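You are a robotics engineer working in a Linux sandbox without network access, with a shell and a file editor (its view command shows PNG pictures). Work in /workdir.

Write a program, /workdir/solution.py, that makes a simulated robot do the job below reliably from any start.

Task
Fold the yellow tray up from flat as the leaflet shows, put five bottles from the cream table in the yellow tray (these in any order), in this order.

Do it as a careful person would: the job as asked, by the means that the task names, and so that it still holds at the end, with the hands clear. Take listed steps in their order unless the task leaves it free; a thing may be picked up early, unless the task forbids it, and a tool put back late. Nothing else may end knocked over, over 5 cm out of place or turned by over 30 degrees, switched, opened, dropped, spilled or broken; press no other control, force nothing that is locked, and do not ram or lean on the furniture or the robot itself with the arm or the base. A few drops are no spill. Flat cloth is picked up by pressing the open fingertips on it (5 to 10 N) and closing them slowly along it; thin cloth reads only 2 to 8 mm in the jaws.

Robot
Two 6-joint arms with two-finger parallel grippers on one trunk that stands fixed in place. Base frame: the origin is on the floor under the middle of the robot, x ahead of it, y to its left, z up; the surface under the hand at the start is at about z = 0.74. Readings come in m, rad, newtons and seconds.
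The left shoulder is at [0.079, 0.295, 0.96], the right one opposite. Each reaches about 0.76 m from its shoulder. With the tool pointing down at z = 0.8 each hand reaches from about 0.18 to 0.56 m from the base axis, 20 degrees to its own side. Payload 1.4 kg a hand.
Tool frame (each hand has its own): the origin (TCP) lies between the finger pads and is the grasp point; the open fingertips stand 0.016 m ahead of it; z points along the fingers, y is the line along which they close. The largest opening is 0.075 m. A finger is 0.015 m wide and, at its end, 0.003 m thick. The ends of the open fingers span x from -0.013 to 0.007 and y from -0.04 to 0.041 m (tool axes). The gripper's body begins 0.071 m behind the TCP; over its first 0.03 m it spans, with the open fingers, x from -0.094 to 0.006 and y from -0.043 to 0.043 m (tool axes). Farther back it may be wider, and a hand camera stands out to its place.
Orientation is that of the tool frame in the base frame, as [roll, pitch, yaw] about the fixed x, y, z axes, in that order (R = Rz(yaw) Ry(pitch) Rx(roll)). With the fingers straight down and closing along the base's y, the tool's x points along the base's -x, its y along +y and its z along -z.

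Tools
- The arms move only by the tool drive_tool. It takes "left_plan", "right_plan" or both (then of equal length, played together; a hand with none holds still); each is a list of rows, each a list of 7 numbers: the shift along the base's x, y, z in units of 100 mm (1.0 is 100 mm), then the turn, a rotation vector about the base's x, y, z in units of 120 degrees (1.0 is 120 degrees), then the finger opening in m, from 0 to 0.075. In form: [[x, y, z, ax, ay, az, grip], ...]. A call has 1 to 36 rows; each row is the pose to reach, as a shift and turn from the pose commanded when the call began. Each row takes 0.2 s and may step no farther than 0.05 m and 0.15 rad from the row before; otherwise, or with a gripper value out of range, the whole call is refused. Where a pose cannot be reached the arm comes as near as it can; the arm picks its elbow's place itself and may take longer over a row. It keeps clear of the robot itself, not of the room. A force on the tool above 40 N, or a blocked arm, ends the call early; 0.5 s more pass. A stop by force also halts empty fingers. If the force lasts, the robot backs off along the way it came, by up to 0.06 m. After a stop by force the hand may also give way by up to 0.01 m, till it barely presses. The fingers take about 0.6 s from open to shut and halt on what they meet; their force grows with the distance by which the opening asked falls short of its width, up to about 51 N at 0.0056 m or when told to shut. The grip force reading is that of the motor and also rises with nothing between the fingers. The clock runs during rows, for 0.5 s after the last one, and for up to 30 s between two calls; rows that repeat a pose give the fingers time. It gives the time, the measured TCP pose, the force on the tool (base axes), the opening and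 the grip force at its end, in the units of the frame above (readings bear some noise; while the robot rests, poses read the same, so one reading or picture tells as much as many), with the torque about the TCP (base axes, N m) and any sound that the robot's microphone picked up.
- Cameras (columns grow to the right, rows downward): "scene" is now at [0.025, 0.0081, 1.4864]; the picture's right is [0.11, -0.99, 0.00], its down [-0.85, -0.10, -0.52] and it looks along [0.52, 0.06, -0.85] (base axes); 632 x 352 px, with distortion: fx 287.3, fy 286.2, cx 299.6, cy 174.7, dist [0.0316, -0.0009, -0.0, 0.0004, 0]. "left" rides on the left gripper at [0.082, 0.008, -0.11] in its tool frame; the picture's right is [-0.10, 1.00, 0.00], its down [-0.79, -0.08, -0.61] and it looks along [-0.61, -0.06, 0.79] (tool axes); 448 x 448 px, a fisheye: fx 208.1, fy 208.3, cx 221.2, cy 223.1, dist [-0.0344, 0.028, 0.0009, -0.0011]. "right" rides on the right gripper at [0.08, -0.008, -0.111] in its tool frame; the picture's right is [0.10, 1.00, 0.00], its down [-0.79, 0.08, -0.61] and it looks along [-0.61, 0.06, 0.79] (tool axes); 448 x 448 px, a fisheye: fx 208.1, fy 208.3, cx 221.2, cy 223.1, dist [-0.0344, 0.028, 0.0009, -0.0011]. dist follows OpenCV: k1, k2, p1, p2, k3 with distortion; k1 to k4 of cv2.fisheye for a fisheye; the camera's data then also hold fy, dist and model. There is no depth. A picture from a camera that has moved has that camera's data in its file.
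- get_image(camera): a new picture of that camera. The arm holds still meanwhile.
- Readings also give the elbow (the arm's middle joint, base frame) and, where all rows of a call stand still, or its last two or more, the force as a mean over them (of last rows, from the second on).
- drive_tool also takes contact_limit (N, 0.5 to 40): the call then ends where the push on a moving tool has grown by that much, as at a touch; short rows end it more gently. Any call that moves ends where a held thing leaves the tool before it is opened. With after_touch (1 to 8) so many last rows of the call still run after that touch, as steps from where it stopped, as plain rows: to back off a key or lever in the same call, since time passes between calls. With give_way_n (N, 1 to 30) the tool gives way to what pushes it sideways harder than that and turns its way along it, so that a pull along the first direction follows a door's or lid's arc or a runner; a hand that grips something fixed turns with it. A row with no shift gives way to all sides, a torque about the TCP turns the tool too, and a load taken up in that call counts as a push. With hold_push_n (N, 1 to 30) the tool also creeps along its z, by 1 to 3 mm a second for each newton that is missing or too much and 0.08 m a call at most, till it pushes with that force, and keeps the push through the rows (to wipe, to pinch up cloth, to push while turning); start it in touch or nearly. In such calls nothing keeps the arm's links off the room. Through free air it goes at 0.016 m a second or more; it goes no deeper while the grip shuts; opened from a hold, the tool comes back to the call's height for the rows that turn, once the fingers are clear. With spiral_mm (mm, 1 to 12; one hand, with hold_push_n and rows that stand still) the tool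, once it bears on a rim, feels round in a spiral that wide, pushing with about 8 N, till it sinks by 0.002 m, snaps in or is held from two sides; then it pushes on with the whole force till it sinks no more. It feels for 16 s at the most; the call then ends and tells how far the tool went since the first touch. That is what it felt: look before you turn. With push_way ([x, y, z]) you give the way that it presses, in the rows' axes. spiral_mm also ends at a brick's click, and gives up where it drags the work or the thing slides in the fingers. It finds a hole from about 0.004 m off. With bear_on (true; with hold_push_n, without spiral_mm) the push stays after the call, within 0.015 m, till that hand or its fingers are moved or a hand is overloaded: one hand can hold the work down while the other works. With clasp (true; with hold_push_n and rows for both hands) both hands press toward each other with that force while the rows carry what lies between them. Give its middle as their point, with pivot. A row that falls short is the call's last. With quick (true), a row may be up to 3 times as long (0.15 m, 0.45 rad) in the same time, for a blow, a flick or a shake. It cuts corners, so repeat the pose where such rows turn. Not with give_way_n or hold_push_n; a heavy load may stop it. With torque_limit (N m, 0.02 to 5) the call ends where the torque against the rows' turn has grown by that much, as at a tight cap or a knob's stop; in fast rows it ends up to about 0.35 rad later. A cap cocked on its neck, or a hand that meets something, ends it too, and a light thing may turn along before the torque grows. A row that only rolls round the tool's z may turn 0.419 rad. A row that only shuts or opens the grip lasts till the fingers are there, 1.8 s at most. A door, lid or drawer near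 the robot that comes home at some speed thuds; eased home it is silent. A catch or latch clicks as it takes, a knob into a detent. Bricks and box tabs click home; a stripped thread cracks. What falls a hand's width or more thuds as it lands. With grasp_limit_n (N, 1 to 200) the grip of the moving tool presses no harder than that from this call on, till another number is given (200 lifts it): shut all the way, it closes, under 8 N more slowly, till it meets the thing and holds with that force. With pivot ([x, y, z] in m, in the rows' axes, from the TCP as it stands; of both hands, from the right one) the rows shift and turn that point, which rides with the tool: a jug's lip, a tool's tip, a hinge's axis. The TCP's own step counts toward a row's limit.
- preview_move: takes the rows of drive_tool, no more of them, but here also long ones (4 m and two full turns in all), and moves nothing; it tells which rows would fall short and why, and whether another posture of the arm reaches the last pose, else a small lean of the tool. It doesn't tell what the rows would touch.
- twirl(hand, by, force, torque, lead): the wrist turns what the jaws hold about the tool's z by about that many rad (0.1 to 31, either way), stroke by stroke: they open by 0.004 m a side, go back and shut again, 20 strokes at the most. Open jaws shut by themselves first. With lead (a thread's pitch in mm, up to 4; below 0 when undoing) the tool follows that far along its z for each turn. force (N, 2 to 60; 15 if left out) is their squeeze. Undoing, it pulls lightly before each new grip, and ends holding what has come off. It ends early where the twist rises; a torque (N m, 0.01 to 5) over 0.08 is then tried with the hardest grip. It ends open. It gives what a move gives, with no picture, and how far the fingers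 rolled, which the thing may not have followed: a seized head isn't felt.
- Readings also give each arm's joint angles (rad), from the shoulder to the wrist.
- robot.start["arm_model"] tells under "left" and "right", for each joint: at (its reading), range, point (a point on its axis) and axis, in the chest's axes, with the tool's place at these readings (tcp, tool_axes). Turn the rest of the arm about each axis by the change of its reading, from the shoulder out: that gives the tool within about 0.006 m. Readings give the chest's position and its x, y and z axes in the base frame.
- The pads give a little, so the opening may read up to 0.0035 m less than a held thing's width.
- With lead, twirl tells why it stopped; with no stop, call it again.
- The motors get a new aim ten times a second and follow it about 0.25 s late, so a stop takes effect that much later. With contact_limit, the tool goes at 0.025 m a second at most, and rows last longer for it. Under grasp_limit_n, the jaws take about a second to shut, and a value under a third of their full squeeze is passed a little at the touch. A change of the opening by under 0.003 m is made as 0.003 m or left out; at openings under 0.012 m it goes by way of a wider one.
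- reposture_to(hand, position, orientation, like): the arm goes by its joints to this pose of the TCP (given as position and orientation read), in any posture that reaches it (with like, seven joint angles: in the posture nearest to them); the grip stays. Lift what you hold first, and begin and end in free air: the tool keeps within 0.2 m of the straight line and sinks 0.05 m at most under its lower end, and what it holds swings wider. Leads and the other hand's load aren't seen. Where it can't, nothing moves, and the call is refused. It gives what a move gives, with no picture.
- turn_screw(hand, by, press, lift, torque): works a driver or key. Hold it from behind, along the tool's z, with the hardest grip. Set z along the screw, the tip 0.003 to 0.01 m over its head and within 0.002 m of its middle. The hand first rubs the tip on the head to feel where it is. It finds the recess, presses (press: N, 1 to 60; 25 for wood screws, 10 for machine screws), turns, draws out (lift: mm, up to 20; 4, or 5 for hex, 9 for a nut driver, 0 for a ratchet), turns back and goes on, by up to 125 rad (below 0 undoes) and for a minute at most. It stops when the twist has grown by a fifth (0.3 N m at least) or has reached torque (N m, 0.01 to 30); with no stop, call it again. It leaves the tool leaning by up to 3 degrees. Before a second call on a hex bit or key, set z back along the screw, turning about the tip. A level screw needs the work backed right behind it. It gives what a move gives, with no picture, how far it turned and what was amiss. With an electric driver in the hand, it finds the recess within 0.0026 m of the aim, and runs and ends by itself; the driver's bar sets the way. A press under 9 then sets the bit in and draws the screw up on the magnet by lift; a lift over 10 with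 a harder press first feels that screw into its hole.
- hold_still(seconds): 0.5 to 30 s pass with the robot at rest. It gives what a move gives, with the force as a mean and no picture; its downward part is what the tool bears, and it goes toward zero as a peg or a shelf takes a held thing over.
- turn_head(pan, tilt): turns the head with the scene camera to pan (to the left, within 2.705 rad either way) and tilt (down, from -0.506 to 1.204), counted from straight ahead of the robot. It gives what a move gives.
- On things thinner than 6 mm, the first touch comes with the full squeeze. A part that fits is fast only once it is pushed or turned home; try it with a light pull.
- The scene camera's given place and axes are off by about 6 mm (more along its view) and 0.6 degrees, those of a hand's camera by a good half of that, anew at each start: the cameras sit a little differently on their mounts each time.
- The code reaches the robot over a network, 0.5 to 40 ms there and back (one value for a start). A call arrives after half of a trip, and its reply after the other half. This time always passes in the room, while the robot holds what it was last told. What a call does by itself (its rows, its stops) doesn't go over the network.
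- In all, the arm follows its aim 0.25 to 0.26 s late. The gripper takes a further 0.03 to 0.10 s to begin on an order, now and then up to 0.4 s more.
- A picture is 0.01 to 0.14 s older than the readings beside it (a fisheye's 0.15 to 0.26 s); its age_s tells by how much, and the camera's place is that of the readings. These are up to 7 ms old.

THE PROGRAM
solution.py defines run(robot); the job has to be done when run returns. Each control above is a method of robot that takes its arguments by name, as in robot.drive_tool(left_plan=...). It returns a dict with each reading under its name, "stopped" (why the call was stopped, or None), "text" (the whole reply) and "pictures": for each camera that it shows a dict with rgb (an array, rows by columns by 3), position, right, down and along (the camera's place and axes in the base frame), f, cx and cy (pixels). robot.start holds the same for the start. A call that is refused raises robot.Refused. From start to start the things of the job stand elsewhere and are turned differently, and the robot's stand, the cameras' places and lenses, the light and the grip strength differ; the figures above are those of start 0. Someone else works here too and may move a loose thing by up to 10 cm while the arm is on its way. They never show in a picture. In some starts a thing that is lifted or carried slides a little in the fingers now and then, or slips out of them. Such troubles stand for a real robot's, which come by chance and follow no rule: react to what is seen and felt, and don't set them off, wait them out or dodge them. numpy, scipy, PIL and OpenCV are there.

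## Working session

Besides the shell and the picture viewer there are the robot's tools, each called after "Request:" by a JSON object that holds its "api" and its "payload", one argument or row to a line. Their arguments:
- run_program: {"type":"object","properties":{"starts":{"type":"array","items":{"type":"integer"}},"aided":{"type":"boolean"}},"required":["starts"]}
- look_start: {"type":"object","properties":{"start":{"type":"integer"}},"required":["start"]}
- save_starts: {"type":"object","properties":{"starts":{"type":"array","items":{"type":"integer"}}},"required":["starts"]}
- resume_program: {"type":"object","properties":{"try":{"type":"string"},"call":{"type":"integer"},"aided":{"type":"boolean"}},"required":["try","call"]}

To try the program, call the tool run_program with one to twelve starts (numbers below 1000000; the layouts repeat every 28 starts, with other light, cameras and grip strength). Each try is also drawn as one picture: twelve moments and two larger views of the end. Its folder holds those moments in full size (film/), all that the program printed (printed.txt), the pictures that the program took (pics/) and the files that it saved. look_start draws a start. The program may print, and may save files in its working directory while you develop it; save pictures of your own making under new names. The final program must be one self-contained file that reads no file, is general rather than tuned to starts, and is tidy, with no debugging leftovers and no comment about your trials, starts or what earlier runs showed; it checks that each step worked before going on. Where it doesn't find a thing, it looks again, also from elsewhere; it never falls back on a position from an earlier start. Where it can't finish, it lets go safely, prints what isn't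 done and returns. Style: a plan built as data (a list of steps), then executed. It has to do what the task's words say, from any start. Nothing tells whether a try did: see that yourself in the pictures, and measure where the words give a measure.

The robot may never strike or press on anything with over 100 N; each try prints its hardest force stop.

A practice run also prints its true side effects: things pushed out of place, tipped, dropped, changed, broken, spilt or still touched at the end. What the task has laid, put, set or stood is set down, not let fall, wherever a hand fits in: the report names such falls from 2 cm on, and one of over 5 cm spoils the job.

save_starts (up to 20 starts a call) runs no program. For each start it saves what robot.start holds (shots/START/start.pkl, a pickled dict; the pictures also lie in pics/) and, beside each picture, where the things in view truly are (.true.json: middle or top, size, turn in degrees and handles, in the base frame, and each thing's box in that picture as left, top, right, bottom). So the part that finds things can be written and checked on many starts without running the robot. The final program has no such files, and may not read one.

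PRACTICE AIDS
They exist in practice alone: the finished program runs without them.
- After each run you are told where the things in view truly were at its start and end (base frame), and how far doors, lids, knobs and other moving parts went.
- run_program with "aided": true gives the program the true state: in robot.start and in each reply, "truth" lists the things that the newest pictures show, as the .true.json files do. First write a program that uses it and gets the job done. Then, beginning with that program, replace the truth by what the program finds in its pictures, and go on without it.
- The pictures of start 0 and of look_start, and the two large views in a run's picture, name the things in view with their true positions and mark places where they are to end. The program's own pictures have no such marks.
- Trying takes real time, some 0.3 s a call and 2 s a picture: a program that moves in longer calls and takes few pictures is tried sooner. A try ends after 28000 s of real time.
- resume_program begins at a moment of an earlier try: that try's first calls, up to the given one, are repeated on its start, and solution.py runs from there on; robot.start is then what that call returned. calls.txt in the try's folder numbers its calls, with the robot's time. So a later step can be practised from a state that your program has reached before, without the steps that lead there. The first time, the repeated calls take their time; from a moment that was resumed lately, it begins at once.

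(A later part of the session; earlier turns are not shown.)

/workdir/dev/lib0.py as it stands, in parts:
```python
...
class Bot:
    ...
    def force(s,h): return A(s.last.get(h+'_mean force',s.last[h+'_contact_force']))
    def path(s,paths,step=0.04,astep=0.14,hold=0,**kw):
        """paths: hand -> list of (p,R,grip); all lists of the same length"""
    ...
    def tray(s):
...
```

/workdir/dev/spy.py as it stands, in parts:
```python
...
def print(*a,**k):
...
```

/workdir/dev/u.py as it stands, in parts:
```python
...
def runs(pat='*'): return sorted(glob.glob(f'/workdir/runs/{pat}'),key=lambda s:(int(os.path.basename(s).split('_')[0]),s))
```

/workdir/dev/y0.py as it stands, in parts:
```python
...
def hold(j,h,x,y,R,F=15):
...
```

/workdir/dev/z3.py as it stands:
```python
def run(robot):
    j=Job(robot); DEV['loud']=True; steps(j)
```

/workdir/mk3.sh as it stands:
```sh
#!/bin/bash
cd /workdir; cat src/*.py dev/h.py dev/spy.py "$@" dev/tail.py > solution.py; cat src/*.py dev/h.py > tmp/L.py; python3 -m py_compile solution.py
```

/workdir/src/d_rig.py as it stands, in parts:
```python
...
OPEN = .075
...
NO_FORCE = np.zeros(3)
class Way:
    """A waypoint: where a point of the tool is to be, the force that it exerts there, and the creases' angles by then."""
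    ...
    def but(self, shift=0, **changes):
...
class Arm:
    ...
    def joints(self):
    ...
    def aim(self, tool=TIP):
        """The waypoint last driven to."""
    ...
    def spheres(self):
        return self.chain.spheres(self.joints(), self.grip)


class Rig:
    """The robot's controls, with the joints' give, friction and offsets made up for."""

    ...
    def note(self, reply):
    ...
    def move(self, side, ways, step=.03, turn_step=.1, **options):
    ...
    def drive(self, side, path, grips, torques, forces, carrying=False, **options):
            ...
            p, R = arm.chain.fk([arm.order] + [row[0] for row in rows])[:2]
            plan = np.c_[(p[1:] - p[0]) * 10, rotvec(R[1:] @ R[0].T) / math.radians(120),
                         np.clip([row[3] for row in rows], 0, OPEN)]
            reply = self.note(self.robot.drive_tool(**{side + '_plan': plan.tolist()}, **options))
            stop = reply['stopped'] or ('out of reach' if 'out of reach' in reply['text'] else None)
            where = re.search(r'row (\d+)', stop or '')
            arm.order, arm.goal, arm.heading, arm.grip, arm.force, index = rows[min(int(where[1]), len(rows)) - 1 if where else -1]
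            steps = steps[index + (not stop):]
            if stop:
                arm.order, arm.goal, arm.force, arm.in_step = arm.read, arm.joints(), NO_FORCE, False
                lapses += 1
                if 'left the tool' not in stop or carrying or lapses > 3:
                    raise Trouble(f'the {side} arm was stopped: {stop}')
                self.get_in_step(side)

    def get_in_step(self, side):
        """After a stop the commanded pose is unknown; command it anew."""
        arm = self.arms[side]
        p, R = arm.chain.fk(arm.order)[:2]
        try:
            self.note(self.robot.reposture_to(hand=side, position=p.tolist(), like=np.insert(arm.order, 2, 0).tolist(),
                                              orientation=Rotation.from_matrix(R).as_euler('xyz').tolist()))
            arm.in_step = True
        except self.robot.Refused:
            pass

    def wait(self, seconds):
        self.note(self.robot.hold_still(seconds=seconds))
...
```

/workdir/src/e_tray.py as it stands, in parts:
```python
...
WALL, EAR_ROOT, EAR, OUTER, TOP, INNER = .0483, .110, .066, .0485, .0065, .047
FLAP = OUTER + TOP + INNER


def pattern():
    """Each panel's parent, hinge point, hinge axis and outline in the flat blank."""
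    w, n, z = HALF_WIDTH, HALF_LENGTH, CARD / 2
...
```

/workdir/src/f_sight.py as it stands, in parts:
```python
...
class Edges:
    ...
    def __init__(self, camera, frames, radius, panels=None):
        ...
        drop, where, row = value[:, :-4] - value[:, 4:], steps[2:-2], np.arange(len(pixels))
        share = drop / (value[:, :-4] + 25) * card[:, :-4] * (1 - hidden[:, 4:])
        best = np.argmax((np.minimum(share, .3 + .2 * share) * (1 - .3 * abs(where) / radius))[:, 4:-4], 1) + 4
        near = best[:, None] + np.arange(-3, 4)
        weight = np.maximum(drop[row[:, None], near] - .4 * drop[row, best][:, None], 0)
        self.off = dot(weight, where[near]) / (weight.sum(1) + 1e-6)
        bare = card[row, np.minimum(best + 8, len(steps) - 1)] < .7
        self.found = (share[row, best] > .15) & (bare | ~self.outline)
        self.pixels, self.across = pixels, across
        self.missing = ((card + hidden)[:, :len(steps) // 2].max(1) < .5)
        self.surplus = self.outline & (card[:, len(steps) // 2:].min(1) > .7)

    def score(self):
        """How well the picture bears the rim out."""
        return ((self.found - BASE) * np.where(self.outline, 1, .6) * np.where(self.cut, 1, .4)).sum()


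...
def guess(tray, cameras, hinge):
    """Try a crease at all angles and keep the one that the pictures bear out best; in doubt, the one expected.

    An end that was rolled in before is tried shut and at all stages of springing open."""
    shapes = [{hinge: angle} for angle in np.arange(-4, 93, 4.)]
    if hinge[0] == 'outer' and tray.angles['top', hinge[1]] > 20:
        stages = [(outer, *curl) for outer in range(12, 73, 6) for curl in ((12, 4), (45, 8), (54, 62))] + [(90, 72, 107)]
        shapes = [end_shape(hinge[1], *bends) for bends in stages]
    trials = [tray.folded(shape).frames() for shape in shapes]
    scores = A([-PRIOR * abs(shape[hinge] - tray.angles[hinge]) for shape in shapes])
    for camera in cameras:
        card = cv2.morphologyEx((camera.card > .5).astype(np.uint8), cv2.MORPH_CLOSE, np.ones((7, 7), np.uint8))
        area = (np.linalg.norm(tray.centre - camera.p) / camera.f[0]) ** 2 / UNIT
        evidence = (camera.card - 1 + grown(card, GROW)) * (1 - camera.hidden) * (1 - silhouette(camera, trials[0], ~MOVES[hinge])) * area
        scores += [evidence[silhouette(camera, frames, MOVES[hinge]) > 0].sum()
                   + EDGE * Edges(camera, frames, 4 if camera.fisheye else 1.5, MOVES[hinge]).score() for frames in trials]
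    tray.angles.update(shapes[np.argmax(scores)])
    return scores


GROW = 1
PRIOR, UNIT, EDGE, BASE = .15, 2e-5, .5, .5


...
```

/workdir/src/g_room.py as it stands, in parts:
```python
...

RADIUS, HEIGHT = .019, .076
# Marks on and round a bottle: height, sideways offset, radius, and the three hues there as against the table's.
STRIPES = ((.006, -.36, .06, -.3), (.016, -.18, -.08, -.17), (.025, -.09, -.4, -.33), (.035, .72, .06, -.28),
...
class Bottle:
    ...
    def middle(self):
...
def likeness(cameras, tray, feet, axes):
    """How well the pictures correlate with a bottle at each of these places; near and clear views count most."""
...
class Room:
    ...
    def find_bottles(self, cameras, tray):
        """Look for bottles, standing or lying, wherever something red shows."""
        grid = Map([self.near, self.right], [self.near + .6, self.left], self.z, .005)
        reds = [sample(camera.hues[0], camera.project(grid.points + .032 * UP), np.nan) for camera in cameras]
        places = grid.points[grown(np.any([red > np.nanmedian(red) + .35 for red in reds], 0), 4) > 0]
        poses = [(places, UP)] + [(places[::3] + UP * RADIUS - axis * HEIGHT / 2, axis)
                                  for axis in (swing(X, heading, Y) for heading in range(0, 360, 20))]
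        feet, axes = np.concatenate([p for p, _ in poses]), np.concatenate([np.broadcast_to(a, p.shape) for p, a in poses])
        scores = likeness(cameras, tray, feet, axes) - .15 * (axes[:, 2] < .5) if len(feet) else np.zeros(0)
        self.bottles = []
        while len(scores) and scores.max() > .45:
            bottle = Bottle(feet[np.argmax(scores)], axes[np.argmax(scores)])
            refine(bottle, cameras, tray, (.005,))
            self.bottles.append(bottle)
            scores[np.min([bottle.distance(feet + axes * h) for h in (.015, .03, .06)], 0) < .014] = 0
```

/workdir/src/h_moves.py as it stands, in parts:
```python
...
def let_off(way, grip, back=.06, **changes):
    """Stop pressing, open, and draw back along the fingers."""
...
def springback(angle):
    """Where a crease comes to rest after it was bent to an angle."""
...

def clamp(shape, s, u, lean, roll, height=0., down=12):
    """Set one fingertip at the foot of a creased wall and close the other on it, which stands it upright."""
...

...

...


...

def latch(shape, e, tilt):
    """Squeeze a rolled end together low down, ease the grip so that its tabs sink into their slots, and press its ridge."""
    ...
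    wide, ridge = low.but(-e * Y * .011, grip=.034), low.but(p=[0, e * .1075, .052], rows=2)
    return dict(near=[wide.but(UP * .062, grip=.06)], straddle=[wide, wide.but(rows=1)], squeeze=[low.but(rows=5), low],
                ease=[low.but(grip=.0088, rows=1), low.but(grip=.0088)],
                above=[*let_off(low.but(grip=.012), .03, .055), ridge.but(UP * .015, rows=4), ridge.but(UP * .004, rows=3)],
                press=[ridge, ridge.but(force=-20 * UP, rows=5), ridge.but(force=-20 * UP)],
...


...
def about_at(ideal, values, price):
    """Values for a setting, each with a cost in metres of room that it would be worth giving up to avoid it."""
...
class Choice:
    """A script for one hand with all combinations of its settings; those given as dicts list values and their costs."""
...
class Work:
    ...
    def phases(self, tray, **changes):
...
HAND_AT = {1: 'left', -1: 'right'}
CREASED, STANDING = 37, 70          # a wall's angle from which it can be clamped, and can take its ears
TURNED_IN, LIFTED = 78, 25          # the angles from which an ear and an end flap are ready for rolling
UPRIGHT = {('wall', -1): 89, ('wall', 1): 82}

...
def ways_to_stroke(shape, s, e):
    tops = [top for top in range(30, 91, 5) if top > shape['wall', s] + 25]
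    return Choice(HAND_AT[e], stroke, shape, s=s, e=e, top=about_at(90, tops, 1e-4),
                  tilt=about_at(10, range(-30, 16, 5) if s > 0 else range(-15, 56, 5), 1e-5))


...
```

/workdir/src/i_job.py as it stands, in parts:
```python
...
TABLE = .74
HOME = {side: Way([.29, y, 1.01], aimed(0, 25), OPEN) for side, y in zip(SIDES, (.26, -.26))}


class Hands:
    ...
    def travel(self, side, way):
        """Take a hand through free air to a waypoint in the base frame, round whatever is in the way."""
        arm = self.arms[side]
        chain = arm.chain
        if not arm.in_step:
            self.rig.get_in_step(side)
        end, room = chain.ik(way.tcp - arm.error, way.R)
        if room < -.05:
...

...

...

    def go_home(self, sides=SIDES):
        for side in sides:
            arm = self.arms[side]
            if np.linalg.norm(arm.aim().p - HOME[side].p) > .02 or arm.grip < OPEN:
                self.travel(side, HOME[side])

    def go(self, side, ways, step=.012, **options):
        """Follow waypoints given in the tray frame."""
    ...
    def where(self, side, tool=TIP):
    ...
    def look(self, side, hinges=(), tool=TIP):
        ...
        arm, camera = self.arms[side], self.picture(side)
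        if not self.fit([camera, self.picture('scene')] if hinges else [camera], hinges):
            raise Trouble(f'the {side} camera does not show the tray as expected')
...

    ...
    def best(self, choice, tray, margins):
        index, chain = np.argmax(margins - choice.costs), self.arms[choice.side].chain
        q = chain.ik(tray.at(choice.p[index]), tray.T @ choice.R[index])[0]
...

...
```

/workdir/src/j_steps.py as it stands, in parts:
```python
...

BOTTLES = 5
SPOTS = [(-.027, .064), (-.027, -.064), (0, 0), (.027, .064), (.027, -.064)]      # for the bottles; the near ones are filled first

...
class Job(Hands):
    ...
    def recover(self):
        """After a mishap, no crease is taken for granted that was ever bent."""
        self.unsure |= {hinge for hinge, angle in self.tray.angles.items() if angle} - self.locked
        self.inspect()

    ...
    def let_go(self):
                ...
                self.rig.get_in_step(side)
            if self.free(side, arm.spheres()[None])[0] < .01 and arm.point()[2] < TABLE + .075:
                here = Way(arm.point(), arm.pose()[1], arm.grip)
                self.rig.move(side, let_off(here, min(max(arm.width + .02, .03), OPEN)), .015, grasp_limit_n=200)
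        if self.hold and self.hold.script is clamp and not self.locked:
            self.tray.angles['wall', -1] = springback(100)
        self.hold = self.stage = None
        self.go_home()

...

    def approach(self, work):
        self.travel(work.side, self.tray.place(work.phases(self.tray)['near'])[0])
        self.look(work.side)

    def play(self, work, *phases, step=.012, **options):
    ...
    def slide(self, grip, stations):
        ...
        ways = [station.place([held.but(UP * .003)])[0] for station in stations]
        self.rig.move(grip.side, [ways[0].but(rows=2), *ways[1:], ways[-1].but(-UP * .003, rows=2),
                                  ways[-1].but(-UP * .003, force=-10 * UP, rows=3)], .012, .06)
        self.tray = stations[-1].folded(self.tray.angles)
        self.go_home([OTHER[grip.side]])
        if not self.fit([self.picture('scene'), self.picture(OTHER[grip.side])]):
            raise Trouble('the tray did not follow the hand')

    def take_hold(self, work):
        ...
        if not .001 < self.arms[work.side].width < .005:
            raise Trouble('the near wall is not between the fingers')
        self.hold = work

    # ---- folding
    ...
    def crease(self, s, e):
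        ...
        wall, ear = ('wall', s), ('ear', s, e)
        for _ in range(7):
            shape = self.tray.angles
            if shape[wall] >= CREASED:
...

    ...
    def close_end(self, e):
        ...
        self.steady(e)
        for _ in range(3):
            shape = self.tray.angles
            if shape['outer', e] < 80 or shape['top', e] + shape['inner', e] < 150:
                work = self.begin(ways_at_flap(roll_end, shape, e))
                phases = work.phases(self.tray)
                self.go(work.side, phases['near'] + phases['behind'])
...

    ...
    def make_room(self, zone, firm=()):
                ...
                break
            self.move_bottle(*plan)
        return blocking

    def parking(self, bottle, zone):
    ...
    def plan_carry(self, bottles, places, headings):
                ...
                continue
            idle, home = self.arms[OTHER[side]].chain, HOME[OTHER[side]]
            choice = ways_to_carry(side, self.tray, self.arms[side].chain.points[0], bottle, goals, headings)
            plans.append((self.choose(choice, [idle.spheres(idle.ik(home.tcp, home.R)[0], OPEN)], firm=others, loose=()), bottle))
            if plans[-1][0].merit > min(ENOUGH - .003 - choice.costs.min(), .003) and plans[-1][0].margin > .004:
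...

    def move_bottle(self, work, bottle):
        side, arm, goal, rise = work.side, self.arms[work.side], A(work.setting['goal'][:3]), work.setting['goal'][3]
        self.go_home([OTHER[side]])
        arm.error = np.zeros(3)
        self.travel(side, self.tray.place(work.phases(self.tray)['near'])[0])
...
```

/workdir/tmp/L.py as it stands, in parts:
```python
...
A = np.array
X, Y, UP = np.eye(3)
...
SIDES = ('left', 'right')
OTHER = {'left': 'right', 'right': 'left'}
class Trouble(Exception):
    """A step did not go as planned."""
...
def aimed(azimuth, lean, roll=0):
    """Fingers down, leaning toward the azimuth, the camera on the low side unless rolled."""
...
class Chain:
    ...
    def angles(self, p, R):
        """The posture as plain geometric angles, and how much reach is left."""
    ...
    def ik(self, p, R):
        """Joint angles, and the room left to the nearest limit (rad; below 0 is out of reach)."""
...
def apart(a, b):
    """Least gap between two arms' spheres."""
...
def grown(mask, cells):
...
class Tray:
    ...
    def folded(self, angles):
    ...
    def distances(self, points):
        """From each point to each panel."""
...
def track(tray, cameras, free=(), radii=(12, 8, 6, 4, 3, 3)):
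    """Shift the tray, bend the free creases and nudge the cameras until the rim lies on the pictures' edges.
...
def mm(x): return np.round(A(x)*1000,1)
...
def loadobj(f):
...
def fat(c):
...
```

```bash
cd /workdir && cp -r src src_081 && cat > tmp/e1.py <<'EOF'
import sys; sys.path.insert(0,'dev'); from ed import *
# 1 stop resets both arms
sub('d_rig.py',
"""        arm = self.arms[side]
        steps, lapses = list(zip(path, grips, torques, forces)), 0
        while steps:
""",
"""        arm, other = self.arms[side], self.arms[OTHER[side]]
        steps, lapses = list(zip(path, grips, torques, forces)), 0
        while steps:
            if not arm.in_step:
                self.get_in_step(side)
""",
"""            if stop:
                arm.order, arm.goal, arm.force, arm.in_step = arm.read, arm.joints(), NO_FORCE, False
                lapses += 1
                if 'left the tool' not in stop or carrying or lapses > 3:
                    raise Trouble(f'the {side} arm was stopped: {stop}')
                self.get_in_step(side)
""",
"""            if reply['stopped']:
                other.order, other.in_step = other.read, False
            if stop:
                arm.order, arm.goal, arm.force, arm.in_step = arm.read, arm.joints(), NO_FORCE, False
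                lapses += 1
                if 'left the tool' not in stop or carrying or lapses > 3:
                    raise Trouble(f'the {side} arm was stopped: {stop}')
                if other.force.any():
                    self.move(other.side, [other.aim().but(rows=3)], carrying=True)
""",
'''"""After a stop the commanded pose is unknown; command it anew."""''','''"""After a stop of either arm the commanded pose is unknown; command it anew."""''',
"""        try:
            self.note(self.robot.reposture_to(hand=side, position=p.tolist(), like=np.insert(arm.order, 2, 0).tolist(),
                                              orientation=Rotation.from_matrix(R).as_euler('xyz').tolist()))
            arm.in_step = True
        except self.robot.Refused:
            pass
""",
"""        with contextlib.suppress(self.robot.Refused):
            self.note(self.robot.reposture_to(hand=side, position=p.tolist(), like=np.insert(arm.order, 2, 0).tolist(),
                                              orientation=Rotation.from_matrix(R).as_euler('xyz').tolist()))
            arm.in_step = True
""")
sub('i_job.py',
"""        if not arm.in_step:
            self.rig.get_in_step(side)
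        end, room""","""        end, room""",
"""HOME = {side: Way([.29, y, 1.01], aimed(0, 25), OPEN) for side, y in zip(SIDES, (.26, -.26))}
""",
"""HOME = {side: Way([.29, y, 1.01], aimed(0, 25), OPEN) for side, y in zip(SIDES, (.26, -.26))}
ALOFT = {side: Way([.30, y, 1.16], aimed(0, 40), OPEN) for side, y in zip(SIDES, (.29, -.29))}
""",
"""    def go_home(self, sides=SIDES):
        for side in sides:
            arm = self.arms[side]
            if np.linalg.norm(arm.aim().p - HOME[side].p) > .02 or arm.grip < OPEN:
                self.travel(side, HOME[side])
""",
"""    def rest(self, side, ahead=()):
        \"\"\"Take an idle hand home, or aloft if the other arm is in the way, now or in some postures ahead.\"\"\"
        arm, others = self.arms[side], A([self.arms[OTHER[side]].spheres(), *ahead])
        way = max(HOME[side], ALOFT[side], key=lambda way: min(apart(arm.spheres_at(way), others).min(), .05))
        if np.linalg.norm(arm.aim().p - way.p) > .025 or arm.grip < OPEN:
            self.travel(side, way)

    def go_home(self):
        for side in SIDES * 2:
            self.rest(side)
""")
sub('d_rig.py',
"""        return self.chain.spheres(self.joints(), self.grip)
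""","""        return self.chain.spheres(self.joints(), self.grip)

    def spheres_at(self, way):
        return self.chain.spheres(self.chain.ik(way.tcp, way.R)[0], way.grip)
""")
sub('j_steps.py',
"""            if not arm.in_step:
                self.rig.get_in_step(side)
            if self.free""","""            if self.free""",
"""        if self.hold and self.hold.script is clamp and not self.locked:
            self.tray.angles['wall', -1] = springback(100)
""","""        if self.tray.angles['wall', -1] > 60 and not self.locked:
            self.tray.angles['wall', -1] = springback(100)
            self.unsure.discard(('wall', -1))
""",
"""        \"\"\"After a mishap, no crease is taken for granted that was ever bent.\"\"\"
        self.unsure |= {hinge for hinge, angle in self.tray.angles.items() if angle} - self.locked
""","""        \"\"\"After a mishap, an end that is rolled in but not latched may have sprung open.\"\"\"
        self.unsure |= {('outer', e) for e in (1, -1) if self.tray.angles['top', e] > CURLED} - self.locked
""",
"""    def approach(self, work):
        self.travel(""","""    def approach(self, work):
        if not self.hold:
            self.rest(OTHER[work.side], work.spheres)
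        self.travel(""",
"""        self.rig.move(grip.side, [ways[0].but(rows=2),""","""        self.rest(OTHER[grip.side], [arm.spheres_at(way) for way in ways])
        self.rig.move(grip.side, [ways[0].but(rows=2),""",
"""        self.go_home([OTHER[grip.side]])
        if not self.fit""","""        if not self.fit""",
"""            self.move_bottle(*plan)
        return blocking""","""            self.move_bottle(*plan)
        self.go_home()
        return blocking""",
"""            idle, home = self.arms[OTHER[side]].chain, HOME[OTHER[side]]
""","""            idle = self.arms[OTHER[side]].spheres_at(ALOFT[OTHER[side]])
""",
"[idle.spheres(idle.ik(home.tcp, home.R)[0], OPEN)]","[idle]",
"        self.go_home([OTHER[side]])\n        arm.error","        self.rest(OTHER[side], work.spheres)\n        arm.error",
"""                self.rig.get_in_step(side)
                here""","""                here""",
"""        for _ in range(7):
            shape""","""        for _ in range(9):
            shape""",
"""        for _ in range(3):
            self.go(side, phases['squeeze'], grasp_limit_n=200)
            width, shift = arm.width, self.where(side)[1] - phases['squeeze'][0].p[1]
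            self.go(side, phases['ease'])
""","""        for slack in (.01, .0104):
            self.go(side, phases['squeeze'], grasp_limit_n=200)
            width, shift = arm.width, self.where(side)[1] - phases['squeeze'][0].p[1]
            self.go(side, work.phases(self.tray, slack=slack)['ease'])
""")
sub('h_moves.py',
"def latch(shape, e, tilt):","def latch(shape, e, tilt, slack=.01):",
"squeeze=[low.but(rows=5), low],","squeeze=[low.but(rows=1), low.but(rows=6)],",
"ease=[low.but(grip=.0088, rows=1), low.but(grip=.0088)],","ease=[low.but(grip=slack, rows=1), low.but(grip=slack, rows=8)],",
"above=[*let_off(low.but(grip=.012), .03, .055),","above=[low.but(grip=.02, rows=1), *let_off(low.but(grip=.02), .03, .055),",
"""    tops = [top for top in range(30, 91, 5) if top > shape['wall', s] + 25]
    return Choice(HAND_AT[e], stroke, shape, s=s, e=e, top=about_at(90, tops, 1e-4),
""","""    wall = shape['wall', s]
    tops = {top: 1e-4 * (90 - top) + 6e-4 * max(min(wall + 55, 80) - top, 0) for top in range(30, 91, 5) if top > wall + 25}
    return Choice(HAND_AT[e], stroke, shape, s=s, e=e, top=tops,
""")
sub('f_sight.py',
"""        self.pixels, self.across = pixels, across
        self.missing = ((card + hidden)[:, :len(steps) // 2].max(1) < .5)
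        self.surplus = self.outline & (card[:, len(steps) // 2:].min(1) > .7)
""","""        self.pixels, self.across = pixels, across
""","(self.found - BASE)","(self.found - .5)",
"tray.angles['top', hinge[1]] > 20","tray.angles['top', hinge[1]] > CURLED",
"-PRIOR *","-.15 *","** 2 / UNIT","** 2 / 2e-5","grown(card, GROW)","grown(card, 1)","+ EDGE * Edges","+ .5 * Edges",
"""    return scores


GROW = 1
PRIOR, UNIT, EDGE, BASE = .15, 2e-5, .5, .5
""","")
sub('h_moves.py',
"""CREASED, STANDING = 37, 70          # a wall's angle from which it can be clamped, and can take its ears
TURNED_IN, LIFTED = 78, 25          # the angles from which an ear and an end flap are ready for rolling
""","")
sub('e_tray.py',
"""FLAP = OUTER + TOP + INNER
""","""FLAP = OUTER + TOP + INNER
CREASED, STANDING = 37, 70                  # a wall's angle from which it can be clamped, and can take its ears
TURNED_IN, LIFTED = 78, 25                  # the angles from which an ear and an end flap are ready for rolling
CURLED = 20                                 # the angle of an end's ridge from which it has been rolled before
""")
EOF
python3 tmp/e1.py; cat dev/h.py dev/spy.py dev/tail.py; cat dev/dry.py
```

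```text
# ===== dev harness
import os, pickle, io, contextlib, traceback, time
np.set_printoptions(precision=4, suppress=True, linewidth=200)
def mm(x): return np.round(A(x)*1000,1)
class _P(pickle.Pickler):
    def reducer_override(s,o):
        if type(o).__name__=='function' and o.__module__==__name__: return (dict,([('__fn__',o.__name__)],))
        if not isinstance(o,type) and globals().get(type(o).__name__) is type(o) and type(o).__module__==__name__: return (dict,([('__cls__',type(o).__name__),*o.__dict__.items()],))
        return NotImplemented
def loadobj(f):
    memo={}
    def fix(o):
        if isinstance(o,dict):
            if id(o) in memo: return memo[id(o)]
            if '__fn__' in o: return globals()[o['__fn__']]
            d={k:fix(v) for k,v in o.items()}
            if '__cls__' in d: C=globals()[d.pop('__cls__')]; x=C.__new__(C); x.__dict__.update(d); d=x
            memo[id(o)]=d; return d
        if isinstance(o,list): return [fix(v) for v in o]
        if isinstance(o,tuple): return tuple(fix(v) for v in o)
        return o
    raw=pickle.load(open(f,'rb')); return fix(raw)
def dumpobj(o,f):
    with open(f,'wb') as h: _P(h).dump(o)
TN={('wall',1):'front wall',('wall',-1):'back wall'}
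for _e,_s in((1,'right'),(-1,'left')): TN.update({('ear',1,_e):_s+' front ear',('ear',-1,_e):_s+' back ear',('outer',_e):_s+' outer wall',('top',_e):_s+' wall top',('inner',_e):_s+' inner wall'})
DEV=dict(calls=0,truth={},bottles=[],pics=0,quiet=False)
class Spy:
    def __init__(s,r): s.r=r; s.start=r.start; s.take(r.start)
    def take(s,r):
        for t in r.get('truth',[]):
            if t['name']!='bottle': DEV['truth'][t['name'].replace('yellow tray','').strip()]=t
        if 'truth' in r: DEV['bottles']=[t for t in r['truth'] if t['name']=='bottle']
    def __getattr__(s,n):
        f=getattr(s.r,n)
        if not callable(f) or n=='Refused': return f
        def g(**k):
            r=f(**k); DEV['calls']+=1; s.take(r); DEV['time']=r.get('time',DEV.get('time'))
            extra=[l for l in r['text'].split('\n') if not l.startswith(('left_','right_','chest','head','time','left joints','right joints','stops so far'))]
            if extra and n!='get_image': print('   note:',DEV['calls'],[e[:260] for e in extra])
            return r
        return g
def truth():
    m=-1 if '' in DEV['truth'] and DEV['truth']['']['yaw']%360>180 else 1
    return {k:DEV['truth'].get(TN[(k[0],*(m*x for x in k[1:]))],{}).get('now',0.) for k in TN}
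def truetray():
    t=DEV['truth']['']; return Tray([*t['centre'][:2],.74],t['yaw']%180-90)
def tang(full=False):
    t=truth(); old=DEV.setdefault('shown',{}); ks=[k for k,v in t.items() if (abs(v)>.7 if full else abs(v-old.get(k,0))>1.5)]; old.update({k:t[k] for k in ks})
    return ' '.join(k[0][0]+''.join('+' if v>0 else '-' for v in k[1:])+'=%.0f'%t[k] for k in ks)
def save(name,job):
    r=job.rig.robot; job.rig.robot=None; dumpobj((job,dict(DEV)),f'ck_{name}.pkl'); job.rig.robot=r; print('CHECKPOINT',name,'call',DEV['calls'])
def load(robot,run,name):
    job,d=loadobj(f'/workdir/runs/{run}/ck_{name}.pkl'); DEV.update(d); job.rig.robot=robot; return job
def slim(cam):
    c=Camera.__new__(Camera); c.__dict__={k:v for k,v in cam.__dict__.items() if k not in('light','yellow','card','hues','hidden')}; return c
def fat(c):
    arms=c.arms; c.read_colours(); c.arms=arms; c.hidden|=arms; return c
def keep(job,cams,name):
    dumpobj(dict(cams=[slim(c) for c in cams],tray=job.tray,room=job.room,truth=truth(),all=DEV['truth'],bottles=DEV['bottles'],arms=job.rig.arms,hinges=DEV.get('hinges')),f'x_{name}.pkl')

# ---- dev tracing
def est(j,keys=None): return ' '.join(k[0][0]+''.join('+' if v>0 else '-' for v in k[1:])+'=%.0f'%v for k,v in j.tray.angles.items() if (k in keys if keys else abs(v)>.7))
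def wrapm(cls,name,after):
    f=getattr(cls,name)
    def g(s,*a,**k):
        r=f(s,*a,**k); after(s,r,*a,**k); return r
    g.__name__=name; setattr(cls,name,g)
def sw(w): return '%s %s %s m%d'%(w.side,w.script.__name__,{k:(int(v) if abs(v)>=1 else round(float(v),3)) if np.isscalar(v) else np.round(v,3).tolist() for k,v in w.setting.items() if k not in('s','e','bottle')},w.margin*1000)
_track=track
def track(*a,**k):
    r=_track(*a,**k); DEV['agree']=r.tolist(); return r
_fit=Hands.fit
def fit(j,cams,hinges=()):
    hinges=list(hinges); c0=j.tray.centre; y0=j.tray.yaw; DEV['pics']+=1
    DEV['hinges']=hinges
    if DEV.get('keep') or hinges: keep(j,cams,'%03d'%DEV['calls'])
    r=_fit(j,cams,hinges)
    if not r and not(DEV.get('keep') or hinges): keep(j,cams,'%03d'%DEV['calls'])
    ag=A(DEV['agree']).sum(0)
    if hinges or not r or DEV.get('loud') or ag[1]<.7*ag[0]: print('  fit',DEV['calls'],'OK' if r else 'FAIL',DEV['agree'],'moved',mm(j.tray.centre-c0)[:2],'%.1f'%(j.tray.yaw-y0),est(j,hinges) if hinges else '','|',(' '.join('%.0f'%truth()[k] for k in hinges) if hinges else tang()) if DEV['truth'] else '')
    return r
Hands.fit=fit
_app=Job.approach
def approach(j,w): print(' >',DEV['calls'],sw(w)); _app(j,w)
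Job.approach=approach
_mb=Job.move_bottle
def move_bottle(j,w,b):
    print(' >',DEV['calls'],sw(w),b.foot[:2].round(3),'' if b.standing else 'LYING'); _mb(j,w,b)
Job.move_bottle=move_bottle
def _go(j,r,side,ways,*a,**k):
    if DEV.get('loud'):
        w=ways[-1]; arm=j.arms[side]; print('   go',DEV['calls'],'lag',mm(j.where(side,w.tool)-w.p),'f',np.round(arm.felt(w.tool)@j.tray.T,1),'w',arm.width,tang())
wrapm(Hands,'go',_go)
wrapm(Hands,'land',lambda j,r,side,way:print('  landed',mm(j.where(side,way.tool)-way.p)))
wrapm(Hands,'placing',lambda j,r,*a:print('  place (%.2f %.2f %.0f) -> (%.2f %.2f %.0f) margin %.0f'%(*r[0][0].centre[:2],r[0][0].yaw,*r[0][-1].centre[:2],r[0][-1].yaw,r[1].margin*1000 if r[1] else -99)))
wrapm(Room,'find_bottles',lambda s,r,*a:print('  bottles',[b.foot[:2].round(2).tolist()+([] if b.standing else ['L']) for b in s.bottles]))
_real_run=run
wrapm(Job,'count_bottles',lambda j,r,*a:print('  loaded',[mm(b.foot[:2]).round().tolist() for b in j.loaded]) if j.loaded else 0)
def steps(j,first=0,last=99,tries=None):
    mish=[0]*len(PLAN); again=False; DEV.setdefault('ck',0)
    while max(mish)<(tries or DEV.get('tries',TRIES)):
        i=0
        try:
            if again and j.surveyed: j.recover()
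            for i,(name,f,args) in enumerate(PLAN):
                if first<=i<=last:
                    c=DEV['calls']; buf=io.StringIO()
                    DEV['head']='## %d %s t=%s'%(i,name,DEV.get('time')); getattr(j,f.__name__)(*args)
                    if DEV['calls']>c: save(str(i)+('_%d'%DEV['calls'] if os.path.exists(f'ck_{i}.pkl') else ''),j)
            print('ALL DONE t',DEV.get('time'),'mishaps',sum(mish)); return
        except (Trouble,j.rig.robot.Refused) as t:
            print('!! TROUBLE',i,'call',DEV['calls'],t,'|',est(j),'|',tang(1) if DEV['truth'] else ''); mish[i]+=1; again=True; first=0
    print('GAVE UP')
_print=print
def print(*a,**k):
    h=DEV.pop('head',None)
    if h: _print(h)
    _print(*a,**k)
_run=run
def run(robot):
    f=io.StringIO(); t0=time.process_time()
    with contextlib.redirect_stdout(f):
        try: _run(Spy(robot))
        except Exception: print(traceback.format_exc()[-1100:])
        print('cpu %.0f s'%(time.process_time()-t0))
    open('out.txt','w').write(f.getvalue())
# dry run of the planning from ck_0 checkpoints:  dry.py [-v] RUN...
exec(open('/workdir/dev/u.py').read())
V='-v' in sys.argv
class R:
    class Refused(Exception): pass
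def dry(run,ck='0'):
    j=load(R(),run,ck); log=[]; S=dict(w=.003); j.heard=0; j.locked=set(); j.zone=np.zeros((0,4))
    fresh=Job.__new__(Job)
    def drive(side,path,grips,torques,forces,**k):
        a=j.arms[side]; a.goal=a.order=path[-1]; a.read=path[-1]-a.offset; a.heading=np.zeros(6); a.grip=grips[-1]; a.force=forces[-1]; a.width=max(a.grip,S['w'])
        g=apart(a.chain.spheres(A(path),A(grips)),j.arms[OTHER[side]].spheres()).min()
        if g<0: log.append('ARMS%d'%(g*1000))
    j.rig.drive=drive; j.rig.wait=lambda s:0; j.rig.picture=lambda n:None; j.picture=lambda n:None
    def fit(c,h=()): j.unsure-=set(h); return True
    j.fit=fit; j.look=lambda *a,**k:None; j.count_bottles=lambda c:None; j.land=lambda side,way:j.go(side,[way]); j.push=lambda side,ways,l:j.go(side,ways)
    def inspect(): j.let_go(); log.append('|')
    j.inspect=inspect; globals()['refine']=lambda *a:1
    def approach(w):
        S['w']={'latch':.009,'roll_end':.009}.get(w.script.__name__,.003); Job.approach(j,w)
        log.append(w.script.__name__[:2]+(str(w.setting['top']) if 'top' in w.setting else '')+(':%d'%(w.margin*1000) if w.margin<.004 else ''))
        if V: print(w.side,w.script.__name__,w.setting,round(w.margin*1000))
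    j.approach=approach
    def mb(w,b):
        S['w']=.037; f=b.foot.copy(); Job.move_bottle(j,w,b); log.append(('B' if w.setting['goal'][2]>0 else 'park')+w.side[0]+'t%d'%w.setting['tilt']+(':%d'%(w.margin*1000) if w.margin<.003 else ''))
        if V: print('bottle',f,b.foot,w.setting,round(w.margin*1000))
    j.move_bottle=mb
    def ph(w): Job.press_home(j,w); j.rig.clicks+=1
    j.press_home=ph
    def slide(g,st):
        Job.slide(j,g,st); log.append('(%.2f %.2f %d)'%(*j.tray.centre[:2],j.tray.yaw))
    j.slide=slide
    t0=time.time(); head='(%.2f %.2f %d)'%(*j.tray.centre[:2],j.tray.yaw); bad=0
    while bad<3:
        try:
            for name,f,args in PLAN: getattr(j,f.__name__)(*args)
            break
        except Trouble as t:
            log.append('!!%s: %s!!'%(name,t)); bad+=1
            try: j.inspect()
            except Trouble as t: log.append('!!%s!!'%t)
    print(run,'OK' if not bad else 'BAD%d'%bad,'%ds'%(time.time()-t0),head,' '.join(log) if bad or V or '-l' in sys.argv else ' '.join(l for l in log if ':' in l or 'ARMS' in l or 'park' in l),flush=True); return j
if __name__=='__main__':
    names=[a for a in sys.argv[1:] if a[0]!='-']
    if names==['all']:
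        d={int(r.split('start')[1])%28:os.path.basename(r) for r in runs() if os.path.exists(r+'/ck_0.pkl')}; names=[d[k] for k in sorted(d)]
    for r in names: dry(r)
```

```bash
cd /workdir && cat > tmp/e2.py <<'EOF'
import sys; sys.path.insert(0,'dev'); from ed import *
sub('g_room.py',
"""        scores = likeness(cameras, tray, feet, axes) - .15 * (axes[:, 2] < .5) if len(feet) else np.zeros(0)
        self.bottles = []
        while len(scores) and scores.max() > .45:
""","""        possible = tray.distances(feet + axes * A([.02, .04, .06])[:, None, None]).min((0, 2), initial=1) > .01 if len(feet) else []
        feet, axes, self.bottles = feet[possible], axes[possible], []
        scores = likeness(cameras, tray, feet, axes) - .15 * (axes[:, 2] < .5) if len(feet) else np.zeros(0)
        while scores.max(initial=0) > (.45 if len(self.bottles) < BOTTLES else .65):
""","""RADIUS, HEIGHT = .019, .076
""","""BOTTLES, RADIUS, HEIGHT = 5, .019, .076
""")
sub('j_steps.py',"BOTTLES = 5\n","",
"""            raise Trouble('the near wall is not between the fingers')
""","""            raise Trouble('the near wall is not between the fingers')
        self.rig.move(work.side, [self.arms[work.side].aim().but(force=-12 * UP, rows=2)])
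""")
sub('h_moves.py',"height=0., down=12)","height=0., down=8)")
sub('i_job.py',"index, chain = np.argmax(margins - choice.costs),","index, chain = np.argmax(margins + 2 * np.minimum(margins + .001, 0) - choice.costs),")
EOF
python3 tmp/e2.py; ./mk3.sh dev/z3.py; cat dev/u.py | head -40; ls runs | tail -16; grep -n "bottles" runs/081_start5/out.txt | tail -8
```

```text
import sys,pickle,json,glob,os
exec(open('/workdir/tmp/L.py').read())
def lay(n):
    st=pickle.load(open(f'/workdir/shots/{n}/start.pkl','rb')); th={}
    for f in glob.glob(f'/workdir/shots/{n}/pics/*.true.json'):
        d=json.load(open(f)); d=d if isinstance(d,list) else d['things']
        for t in d: th[(t['name'],tuple(np.round(t['centre'],2)) if t['name']=='bottle' else 0)]=t
    t=th['yellow tray',0]; tray=Tray([*t['centre'][:2],.74],t['yaw']%180-90)
    return st,tray,A([t['centre'] for k,t in th.items() if k[0]=='bottle']),th
def tile(ims,cols,sc=1):
    while len(ims)%cols: ims.append(ims[0]*0)
    im=np.vstack([np.hstack(ims[i:i+cols]) for i in range(0,len(ims),cols)]); cv2.imwrite('/workdir/tmp/m.png',cv2.resize(im,None,fx=sc,fy=sc,interpolation=cv2.INTER_AREA))
def topview(cam,room,tray,b=()):
    m=Map([.15,tray.centre[1]-.47],[.9,tray.centre[1]+.47],.74,.003); px=cam.project(m.points).astype(np.float32)
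    im=cv2.remap(cam.rgb,px[...,0],px[...,1],cv2.INTER_LINEAR)[:,:,::-1].copy(); f=lambda p:tuple(int(v) for v in ((A(p[:2])-m.low)/m.cell)[::-1])
    cv2.rectangle(im,f([room.near,room.right]),f([1,room.left]),(255,0,0),1)
    R,lo,hi=room.leaflet; cv2.polylines(im,[A([f(R@A(p)) for p in((lo[0],lo[1]),(lo[0],hi[1]),(hi[0],hi[1]),(hi[0],lo[1]))])],True,(0,0,255),1)
    for p in b: cv2.circle(im,f(p),2,(255,0,255),-1)
    for o in room.bottles: cv2.circle(im,f(o.middle),7,(0,255,0) if o.standing else (0,0,255),1)
    return im[::-1,::-1].copy()
def get(f):
    d=loadobj(f); d['cams']=[fat(c) for c in d['cams']]; return d
def overlay(cam,tray,r=3,dots=True):
    im=cam.rgb[:,:,::-1].copy(); k=1; o=0
    if not cam.fisheye:
        x0,y0=np.clip(cam.project(tray.centre).astype(int)-100,0,[432,152]); im=cv2.resize(im[y0:y0+200,x0:x0+200],(448,448),interpolation=cv2.INTER_CUBIC); k=448/200; o=A([x0,y0])-.5+.5/k
    e=Edges(cam,tray.frames(),r)
    if dots:
        for p,f,off in zip(e.pixels,e.found,e.off): cv2.circle(im,tuple(((p-o)*k*16).astype(int).tolist()),16,(255,0,0) if f and abs(off)<1.5 else (0,0,255),-1,shift=4)
    return im
class Fake:
    def __init__(s,st): s.start=st
def runs(pat='*'): return sorted(glob.glob(f'/workdir/runs/{pat}'),key=lambda s:(int(os.path.basename(s).split('_')[0]),s))
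079_start0
080_start0
081_start0
081_start1
081_start14
081_start2
081_start25
081_start3
081_start4
081_start5
081_start6
081_start7
081_start8
081_start9
082_start7
083_start7
70:  bottles [[0.63, -0.17], [0.41, -0.11], [0.63, 0.42], [0.34, 0.44], [0.46, -0.16]]
132:  bottles [[0.41, -0.11], [0.62, 0.42], [0.34, 0.44], [0.62, -0.17], [0.46, -0.16]]
168:  bottles [[0.62, 0.42], [0.36, -0.2], [0.46, -0.16], [0.34, 0.44], [0.62, -0.17]]
218:  bottles [[0.46, -0.16], [0.62, -0.17], [0.61, 0.41], [0.34, 0.43], [0.36, -0.2], [0.38, 0.2]]
223:  bottles [[0.34, 0.44], [0.46, -0.16], [0.36, -0.2], [0.62, 0.41], [0.62, -0.17], [0.38, 0.2]]
229:  bottles [[0.34, 0.44], [0.36, -0.2], [0.46, -0.16], [0.62, 0.41], [0.62, -0.17], [0.38, 0.2]]
235:  bottles [[0.34, 0.44], [0.46, -0.16], [0.62, 0.41], [0.62, -0.17], [0.36, -0.2], [0.38, 0.21]]
241:  bottles [[0.34, 0.44], [0.36, -0.2], [0.46, -0.16], [0.62, 0.41], [0.62, -0.17], [0.38, 0.2]]
```

```bash
cd /workdir && cat > tmp/e3.py <<'EOF'
import sys; sys.path.insert(0,'dev'); from ed import *
sub('g_room.py',
"""        poses = [(places, UP)]""","""        self.bottles = []
        if not len(places):
            return
        poses = [(places, UP)]""",
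"""        possible = tray.distances(feet + axes * A([.02, .04, .06])[:, None, None]).min((0, 2), initial=1) > .01 if len(feet) else []
        feet, axes, self.bottles = feet[possible], axes[possible], []
        scores = likeness(cameras, tray, feet, axes) - .15 * (axes[:, 2] < .5) if len(feet) else np.zeros(0)
        while scores.max(initial=0) >""","""        possible = np.all([tray.distances(feet + axes * h).min(-1) > .01 for h in (.02, .04, .06)], 0)
        scores = likeness(cameras, tray, feet, axes) * possible - .15 * (axes[:, 2] < .5)
        while scores.max() >""")
EOF
python3 tmp/e3.py; ./mk3.sh dev/z3.py; cat > dev/t30.py <<'EOF'
exec(open('/workdir/dev/u.py').read())
for r in runs(sys.argv[1]):
    for f in sorted(glob.glob(r+'/x_*.pkl')):
        d=loadobj(f)
        if len(d['cams'])<3 or not d['bottles']: continue
        d['cams']=[fat(c) for c in d['cams']]; room=d['room']; tray=d['tray']
        if not hasattr(room,'near'): continue
        tr=tray.folded(d['truth']); track(tr,d['cams'])
        t0=time.time(); room.find_bottles(d['cams'],tr); T=A([b['centre'][:2] for b in d['bottles']])
        err=[np.linalg.norm(T-b.middle[:2],axis=1).min() for b in room.bottles]
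        sc=[likeness(d['cams'],tr,b.foot[None],b.axis[None])[0] for b in room.bottles]
        print(f[14:],len(T),len(err),mm(err).round().tolist(),np.round(sc,2).tolist(),'%.1fs'%(time.time()-t0))
EOF
OMP_NUM_THREADS=1 python3 dev/t30.py '081_*' 2>&1 | awk 'NR%2==0' | head -60
```

```text
081_start0/x_167.pkl 5 5 [2.0, 2.0, 2.0, 1.0, 2.0] [0.89, 0.88, 0.86, 0.85, 0.87] 1.1s
081_start0/x_199.pkl 5 5 [2.0, 2.0, 1.0, 1.0, 1.0] [0.89, 0.87, 0.86, 0.86, 0.87] 1.0s
081_start1/x_149.pkl 5 5 [7.0, 6.0, 7.0, 8.0, 9.0] [0.9, 0.89, 0.88, 0.88, 0.88] 1.2s
081_start1/x_188.pkl 5 5 [7.0, 9.0, 10.0, 8.0, 9.0] [0.89, 0.87, 0.87, 0.9, 0.88] 1.5s
081_start1/x_214.pkl 5 5 [9.0, 10.0, 7.0, 10.0, 8.0] [0.87, 0.86, 0.89, 0.88, 0.9] 1.6s
081_start1/x_246.pkl 5 5 [10.0, 12.0, 10.0, 7.0, 8.0] [0.88, 0.86, 0.88, 0.88, 0.9] 1.9s
081_start1/x_346.pkl 5 5 [6.0, 12.0, 10.0, 10.0, 12.0] [0.88, 0.87, 0.9, 0.86, 0.88] 1.8s
081_start1/x_378.pkl 5 5 [6.0, 10.0, 12.0, 10.0, 12.0] [0.89, 0.87, 0.88, 0.9, 0.87] 1.8s
081_start1/x_409.pkl 5 5 [6.0, 12.0, 10.0, 10.0, 11.0] [0.88, 0.88, 0.9, 0.86, 0.87] 1.2s
081_start1/x_445.pkl 5 5 [10.0, 12.0, 6.0, 11.0, 10.0] [0.86, 0.87, 0.85, 0.87, 0.9] 1.5s
081_start14/x_215.pkl 5 5 [3.0, 8.0, 4.0, 9.0, 8.0] [0.88, 0.86, 0.84, 0.83, 0.69] 0.5s
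081_start14/x_295.pkl 5 5 [5.0, 6.0, 9.0, 9.0, 8.0] [0.88, 0.84, 0.86, 0.83, 0.7] 1.3s
081_start2/x_183.pkl 5 5 [8.0, 17.0, 12.0, 14.0, 13.0] [0.88, 0.86, 0.85, 0.85, 0.67] 1.2s
081_start2/x_352.pkl 5 5 [14.0, 17.0, 10.0, 14.0, 16.0] [0.89, 0.86, 0.88, 0.84, 0.64] 1.5s
081_start25/x_091.pkl 5 5 [5.0, 4.0, 15.0, 15.0, 12.0] [0.89, 0.86, 0.86, 0.79, 0.53] 0.8s
081_start25/x_171.pkl 5 5 [4.0, 4.0, 14.0, 14.0, 14.0] [0.88, 0.86, 0.86, 0.79, 0.6] 1.0s
081_start25/x_201.pkl 5 5 [5.0, 4.0, 15.0, 15.0, 14.0] [0.88, 0.86, 0.85, 0.79, 0.53] 1.1s
081_start25/x_223.pkl 5 5 [6.0, 15.0, 17.0, 14.0, 16.0] [0.87, 0.85, 0.79, 0.75, 0.57] 1.2s
081_start3/x_095.pkl 5 5 [9.0, 15.0, 18.0, 10.0, 13.0] [0.89, 0.88, 0.85, 0.84, 0.87] 0.5s
081_start3/x_107.pkl 5 5 [9.0, 15.0, 11.0, 18.0, 14.0] [0.9, 0.88, 0.85, 0.85, 0.86] 0.6s
081_start4/x_163.pkl 5 5 [10.0, 15.0, 13.0, 11.0, 6.0] [0.88, 0.87, 0.9, 0.87, 0.85] 1.5s
081_start4/x_220.pkl 5 5 [11.0, 12.0, 15.0, 16.0, 7.0] [0.88, 0.9, 0.87, 0.83, 0.85] 1.1s
081_start4/x_327.pkl 5 5 [13.0, 10.0, 15.0, 17.0, 8.0] [0.88, 0.87, 0.86, 0.85, 0.85] 2.0s
081_start4/x_373.pkl 5 5 [14.0, 10.0, 17.0, 15.0, 9.0] [0.88, 0.87, 0.85, 0.85, 0.85] 1.3s
081_start5/x_187.pkl 5 5 [1.0, 2.0, 2.0, 4.0, 2.0] [0.89, 0.85, 0.86, 0.86, 0.72] 1.3s
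081_start5/x_286.pkl 5 5 [4.0, 5.0, 2.0, 2.0, 3.0] [0.88, 0.86, 0.84, 0.86, 0.87] 1.8s
081_start5/x_298.pkl 5 5 [4.0, 5.0, 2.0, 2.0, 4.0] [0.88, 0.86, 0.86, 0.84, 0.87] 2.1s
081_start6/x_150.pkl 5 5 [7.0, 2.0, 8.0, 9.0, 2.0] [0.88, 0.89, 0.87, 0.82, 0.86] 1.2s
081_start6/x_315.pkl 5 5 [5.0, 7.0, 6.0, 4.0, 8.0] [0.89, 0.87, 0.87, 0.85, 0.74] 2.3s
081_start6/x_362.pkl 5 5 [6.0, 9.0, 8.0, 5.0, 10.0] [0.89, 0.87, 0.88, 0.85, 0.79] 2.0s
081_start7/x_137.pkl 5 5 [8.0, 14.0, 14.0, 5.0, 14.0] [0.89, 0.86, 0.88, 0.89, 0.9] 1.4s
081_start7/x_305.pkl 5 5 [13.0, 8.0, 12.0, 6.0, 12.0] [0.88, 0.89, 0.9, 0.89, 0.88] 2.0s
081_start7/x_368.pkl 5 5 [5.0, 12.0, 8.0, 11.0, 12.0] [0.9, 0.88, 0.89, 0.9, 0.88] 2.3s
081_start8/x_212.pkl 5 5 [10.0, 10.0, 13.0, 7.0, 8.0] [0.88, 0.86, 0.85, 0.86, 0.78] 0.8s
081_start9/x_154.pkl 5 5 [12.0, 11.0, 12.0, 11.0, 11.0] [0.86, 0.85, 0.88, 0.84, 0.87] 1.7s
```

```bash
cd /workdir && (OMP_NUM_THREADS=1 nohup python3 dev/dry.py -l 081_start3 081_start4 081_start5 081_start8 > tmp/dry1.txt 2>&1 &) ; OMP_NUM_THREADS=1 timeout 560 python3 dev/dry.py -l 081_start14 081_start1 081_start2 081_start6; cat tmp/dry1.txt
```

```text
081_start14 OK 70s (0.53 0.08 11) pi fl st75 | parklt15 cl (0.50 0.11 18) fl st55 st80 ov140 (0.52 0.07 18) fo fo | cl (0.52 0.07 -30) fo fo ra | cl (0.52 0.07 -6) ra ro | cl (0.52 0.07 -6) ro | Blt15 Brt42 Blt15 Brt42:0 parklt42 Blt15:2 |
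081_start1 OK 70s (0.40 0.15 -16) parklt15 parkrt15 pi fl st70 st90 | cl (0.40 0.13 6) fl st60 st90 ov140 (0.40 0.13 6) fo fo | cl (0.34 0.20 6) fo fo ra | cl (0.36 0.13 6) ra ro | cl (0.36 0.13 6) ro | Blt15 Brt15 Blt0 Blt0 Brt15 |
081_start2 OK 83s (0.45 0.08 9) pi fl st70 st90 | parklt30 cl:1 (0.46 0.09 18) fl st55:1 st80 ov140 (0.46 0.09 18) fo fo | cl (0.46 0.09 -18) fo fo ra | cl (0.46 0.06 -18) ra ro | cl (0.46 0.06 -18) ro | Blt15 Brt0 Brt30 Blt30 Blt15:-2 |
081_start6 OK 86s (0.49 0.14 -26) pi fl st85 | parklt30 parklt30 cl (0.42 0.11 18) fl st55 st80 ov143 ARMS0 (0.40 0.07 -6) fo fo | cl (0.44 0.11 -30) fo fo ra | cl (0.44 0.11 -18) ra ro | cl (0.44 0.11 -18) ro | Blt15 Brt15 Blt0 Brt15 Blt30:-1 |
081_start3 OK 70s (0.42 0.18 -25) parklt30 parklt30 pi fl st70 st90 | cl (0.38 0.20 6) fl st60 st90 ov140 (0.38 0.16 6) fo fo | cl (0.36 0.23 -6) fo fo ra | cl (0.36 0.16 -6) | cl (0.38 0.16 -6) ra ro | cl (0.38 0.16 -6) ro | Brt15 Blt15 Blt15 Brt15 Blt15:2 |
081_start4 OK 83s (0.42 0.14 -7) pi fl st65 st90 | parklt15 parklt15 parklt42 cl (0.39 0.18 6) fl st60 st90 ov143 ARMS0 (0.47 0.11 18) fo fo | parkrt15 parkrt30 cl (0.43 0.07 6) fo fo ra | cl (0.43 0.07 6) ra ro | cl (0.43 0.07 6) ro | Blt15 Brt0 Blt0 Brt30:-1 Blt30:-1 |
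081_start5 OK 110s (0.38 0.14 2) pi fl st50:3 st70 st85 | parklt15 parklt42 cl:3 (0.41 0.19 18) fl st50 st80 ov140 (0.41 0.15 -6) fo fo | parkrt15 cl (0.41 0.15 -18) fo fo ra | cl (0.41 0.15 -18) ra ro | cl (0.41 0.15 -18) ro | Blt0 Brt15 Brt15 Blt42:0 parkrt42 Brt30:-3 |
```

```bash
cd /workdir && df -h . | tail -1; du -sh runs/081_start0; ls -la runs/081_start0/x_1*.pkl | head -3; echo "def run(robot):
    j=Job(robot); DEV['loud']=True; DEV['keep']=True; steps(j)" > dev/z3.py; ./mk3.sh dev/z3.py
```

```text
/dev/vda        252G  3.7G   78G   5% /
88M	runs/081_start0
-rw-r--r-- 1 agent agent 1705848 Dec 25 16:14 runs/081_start0/x_105.pkl
-rw-r--r-- 1 agent agent 1705904 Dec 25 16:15 runs/081_start0/x_113.pkl
-rw-r--r-- 1 agent agent 1705904 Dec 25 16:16 runs/081_start0/x_121.pkl
```

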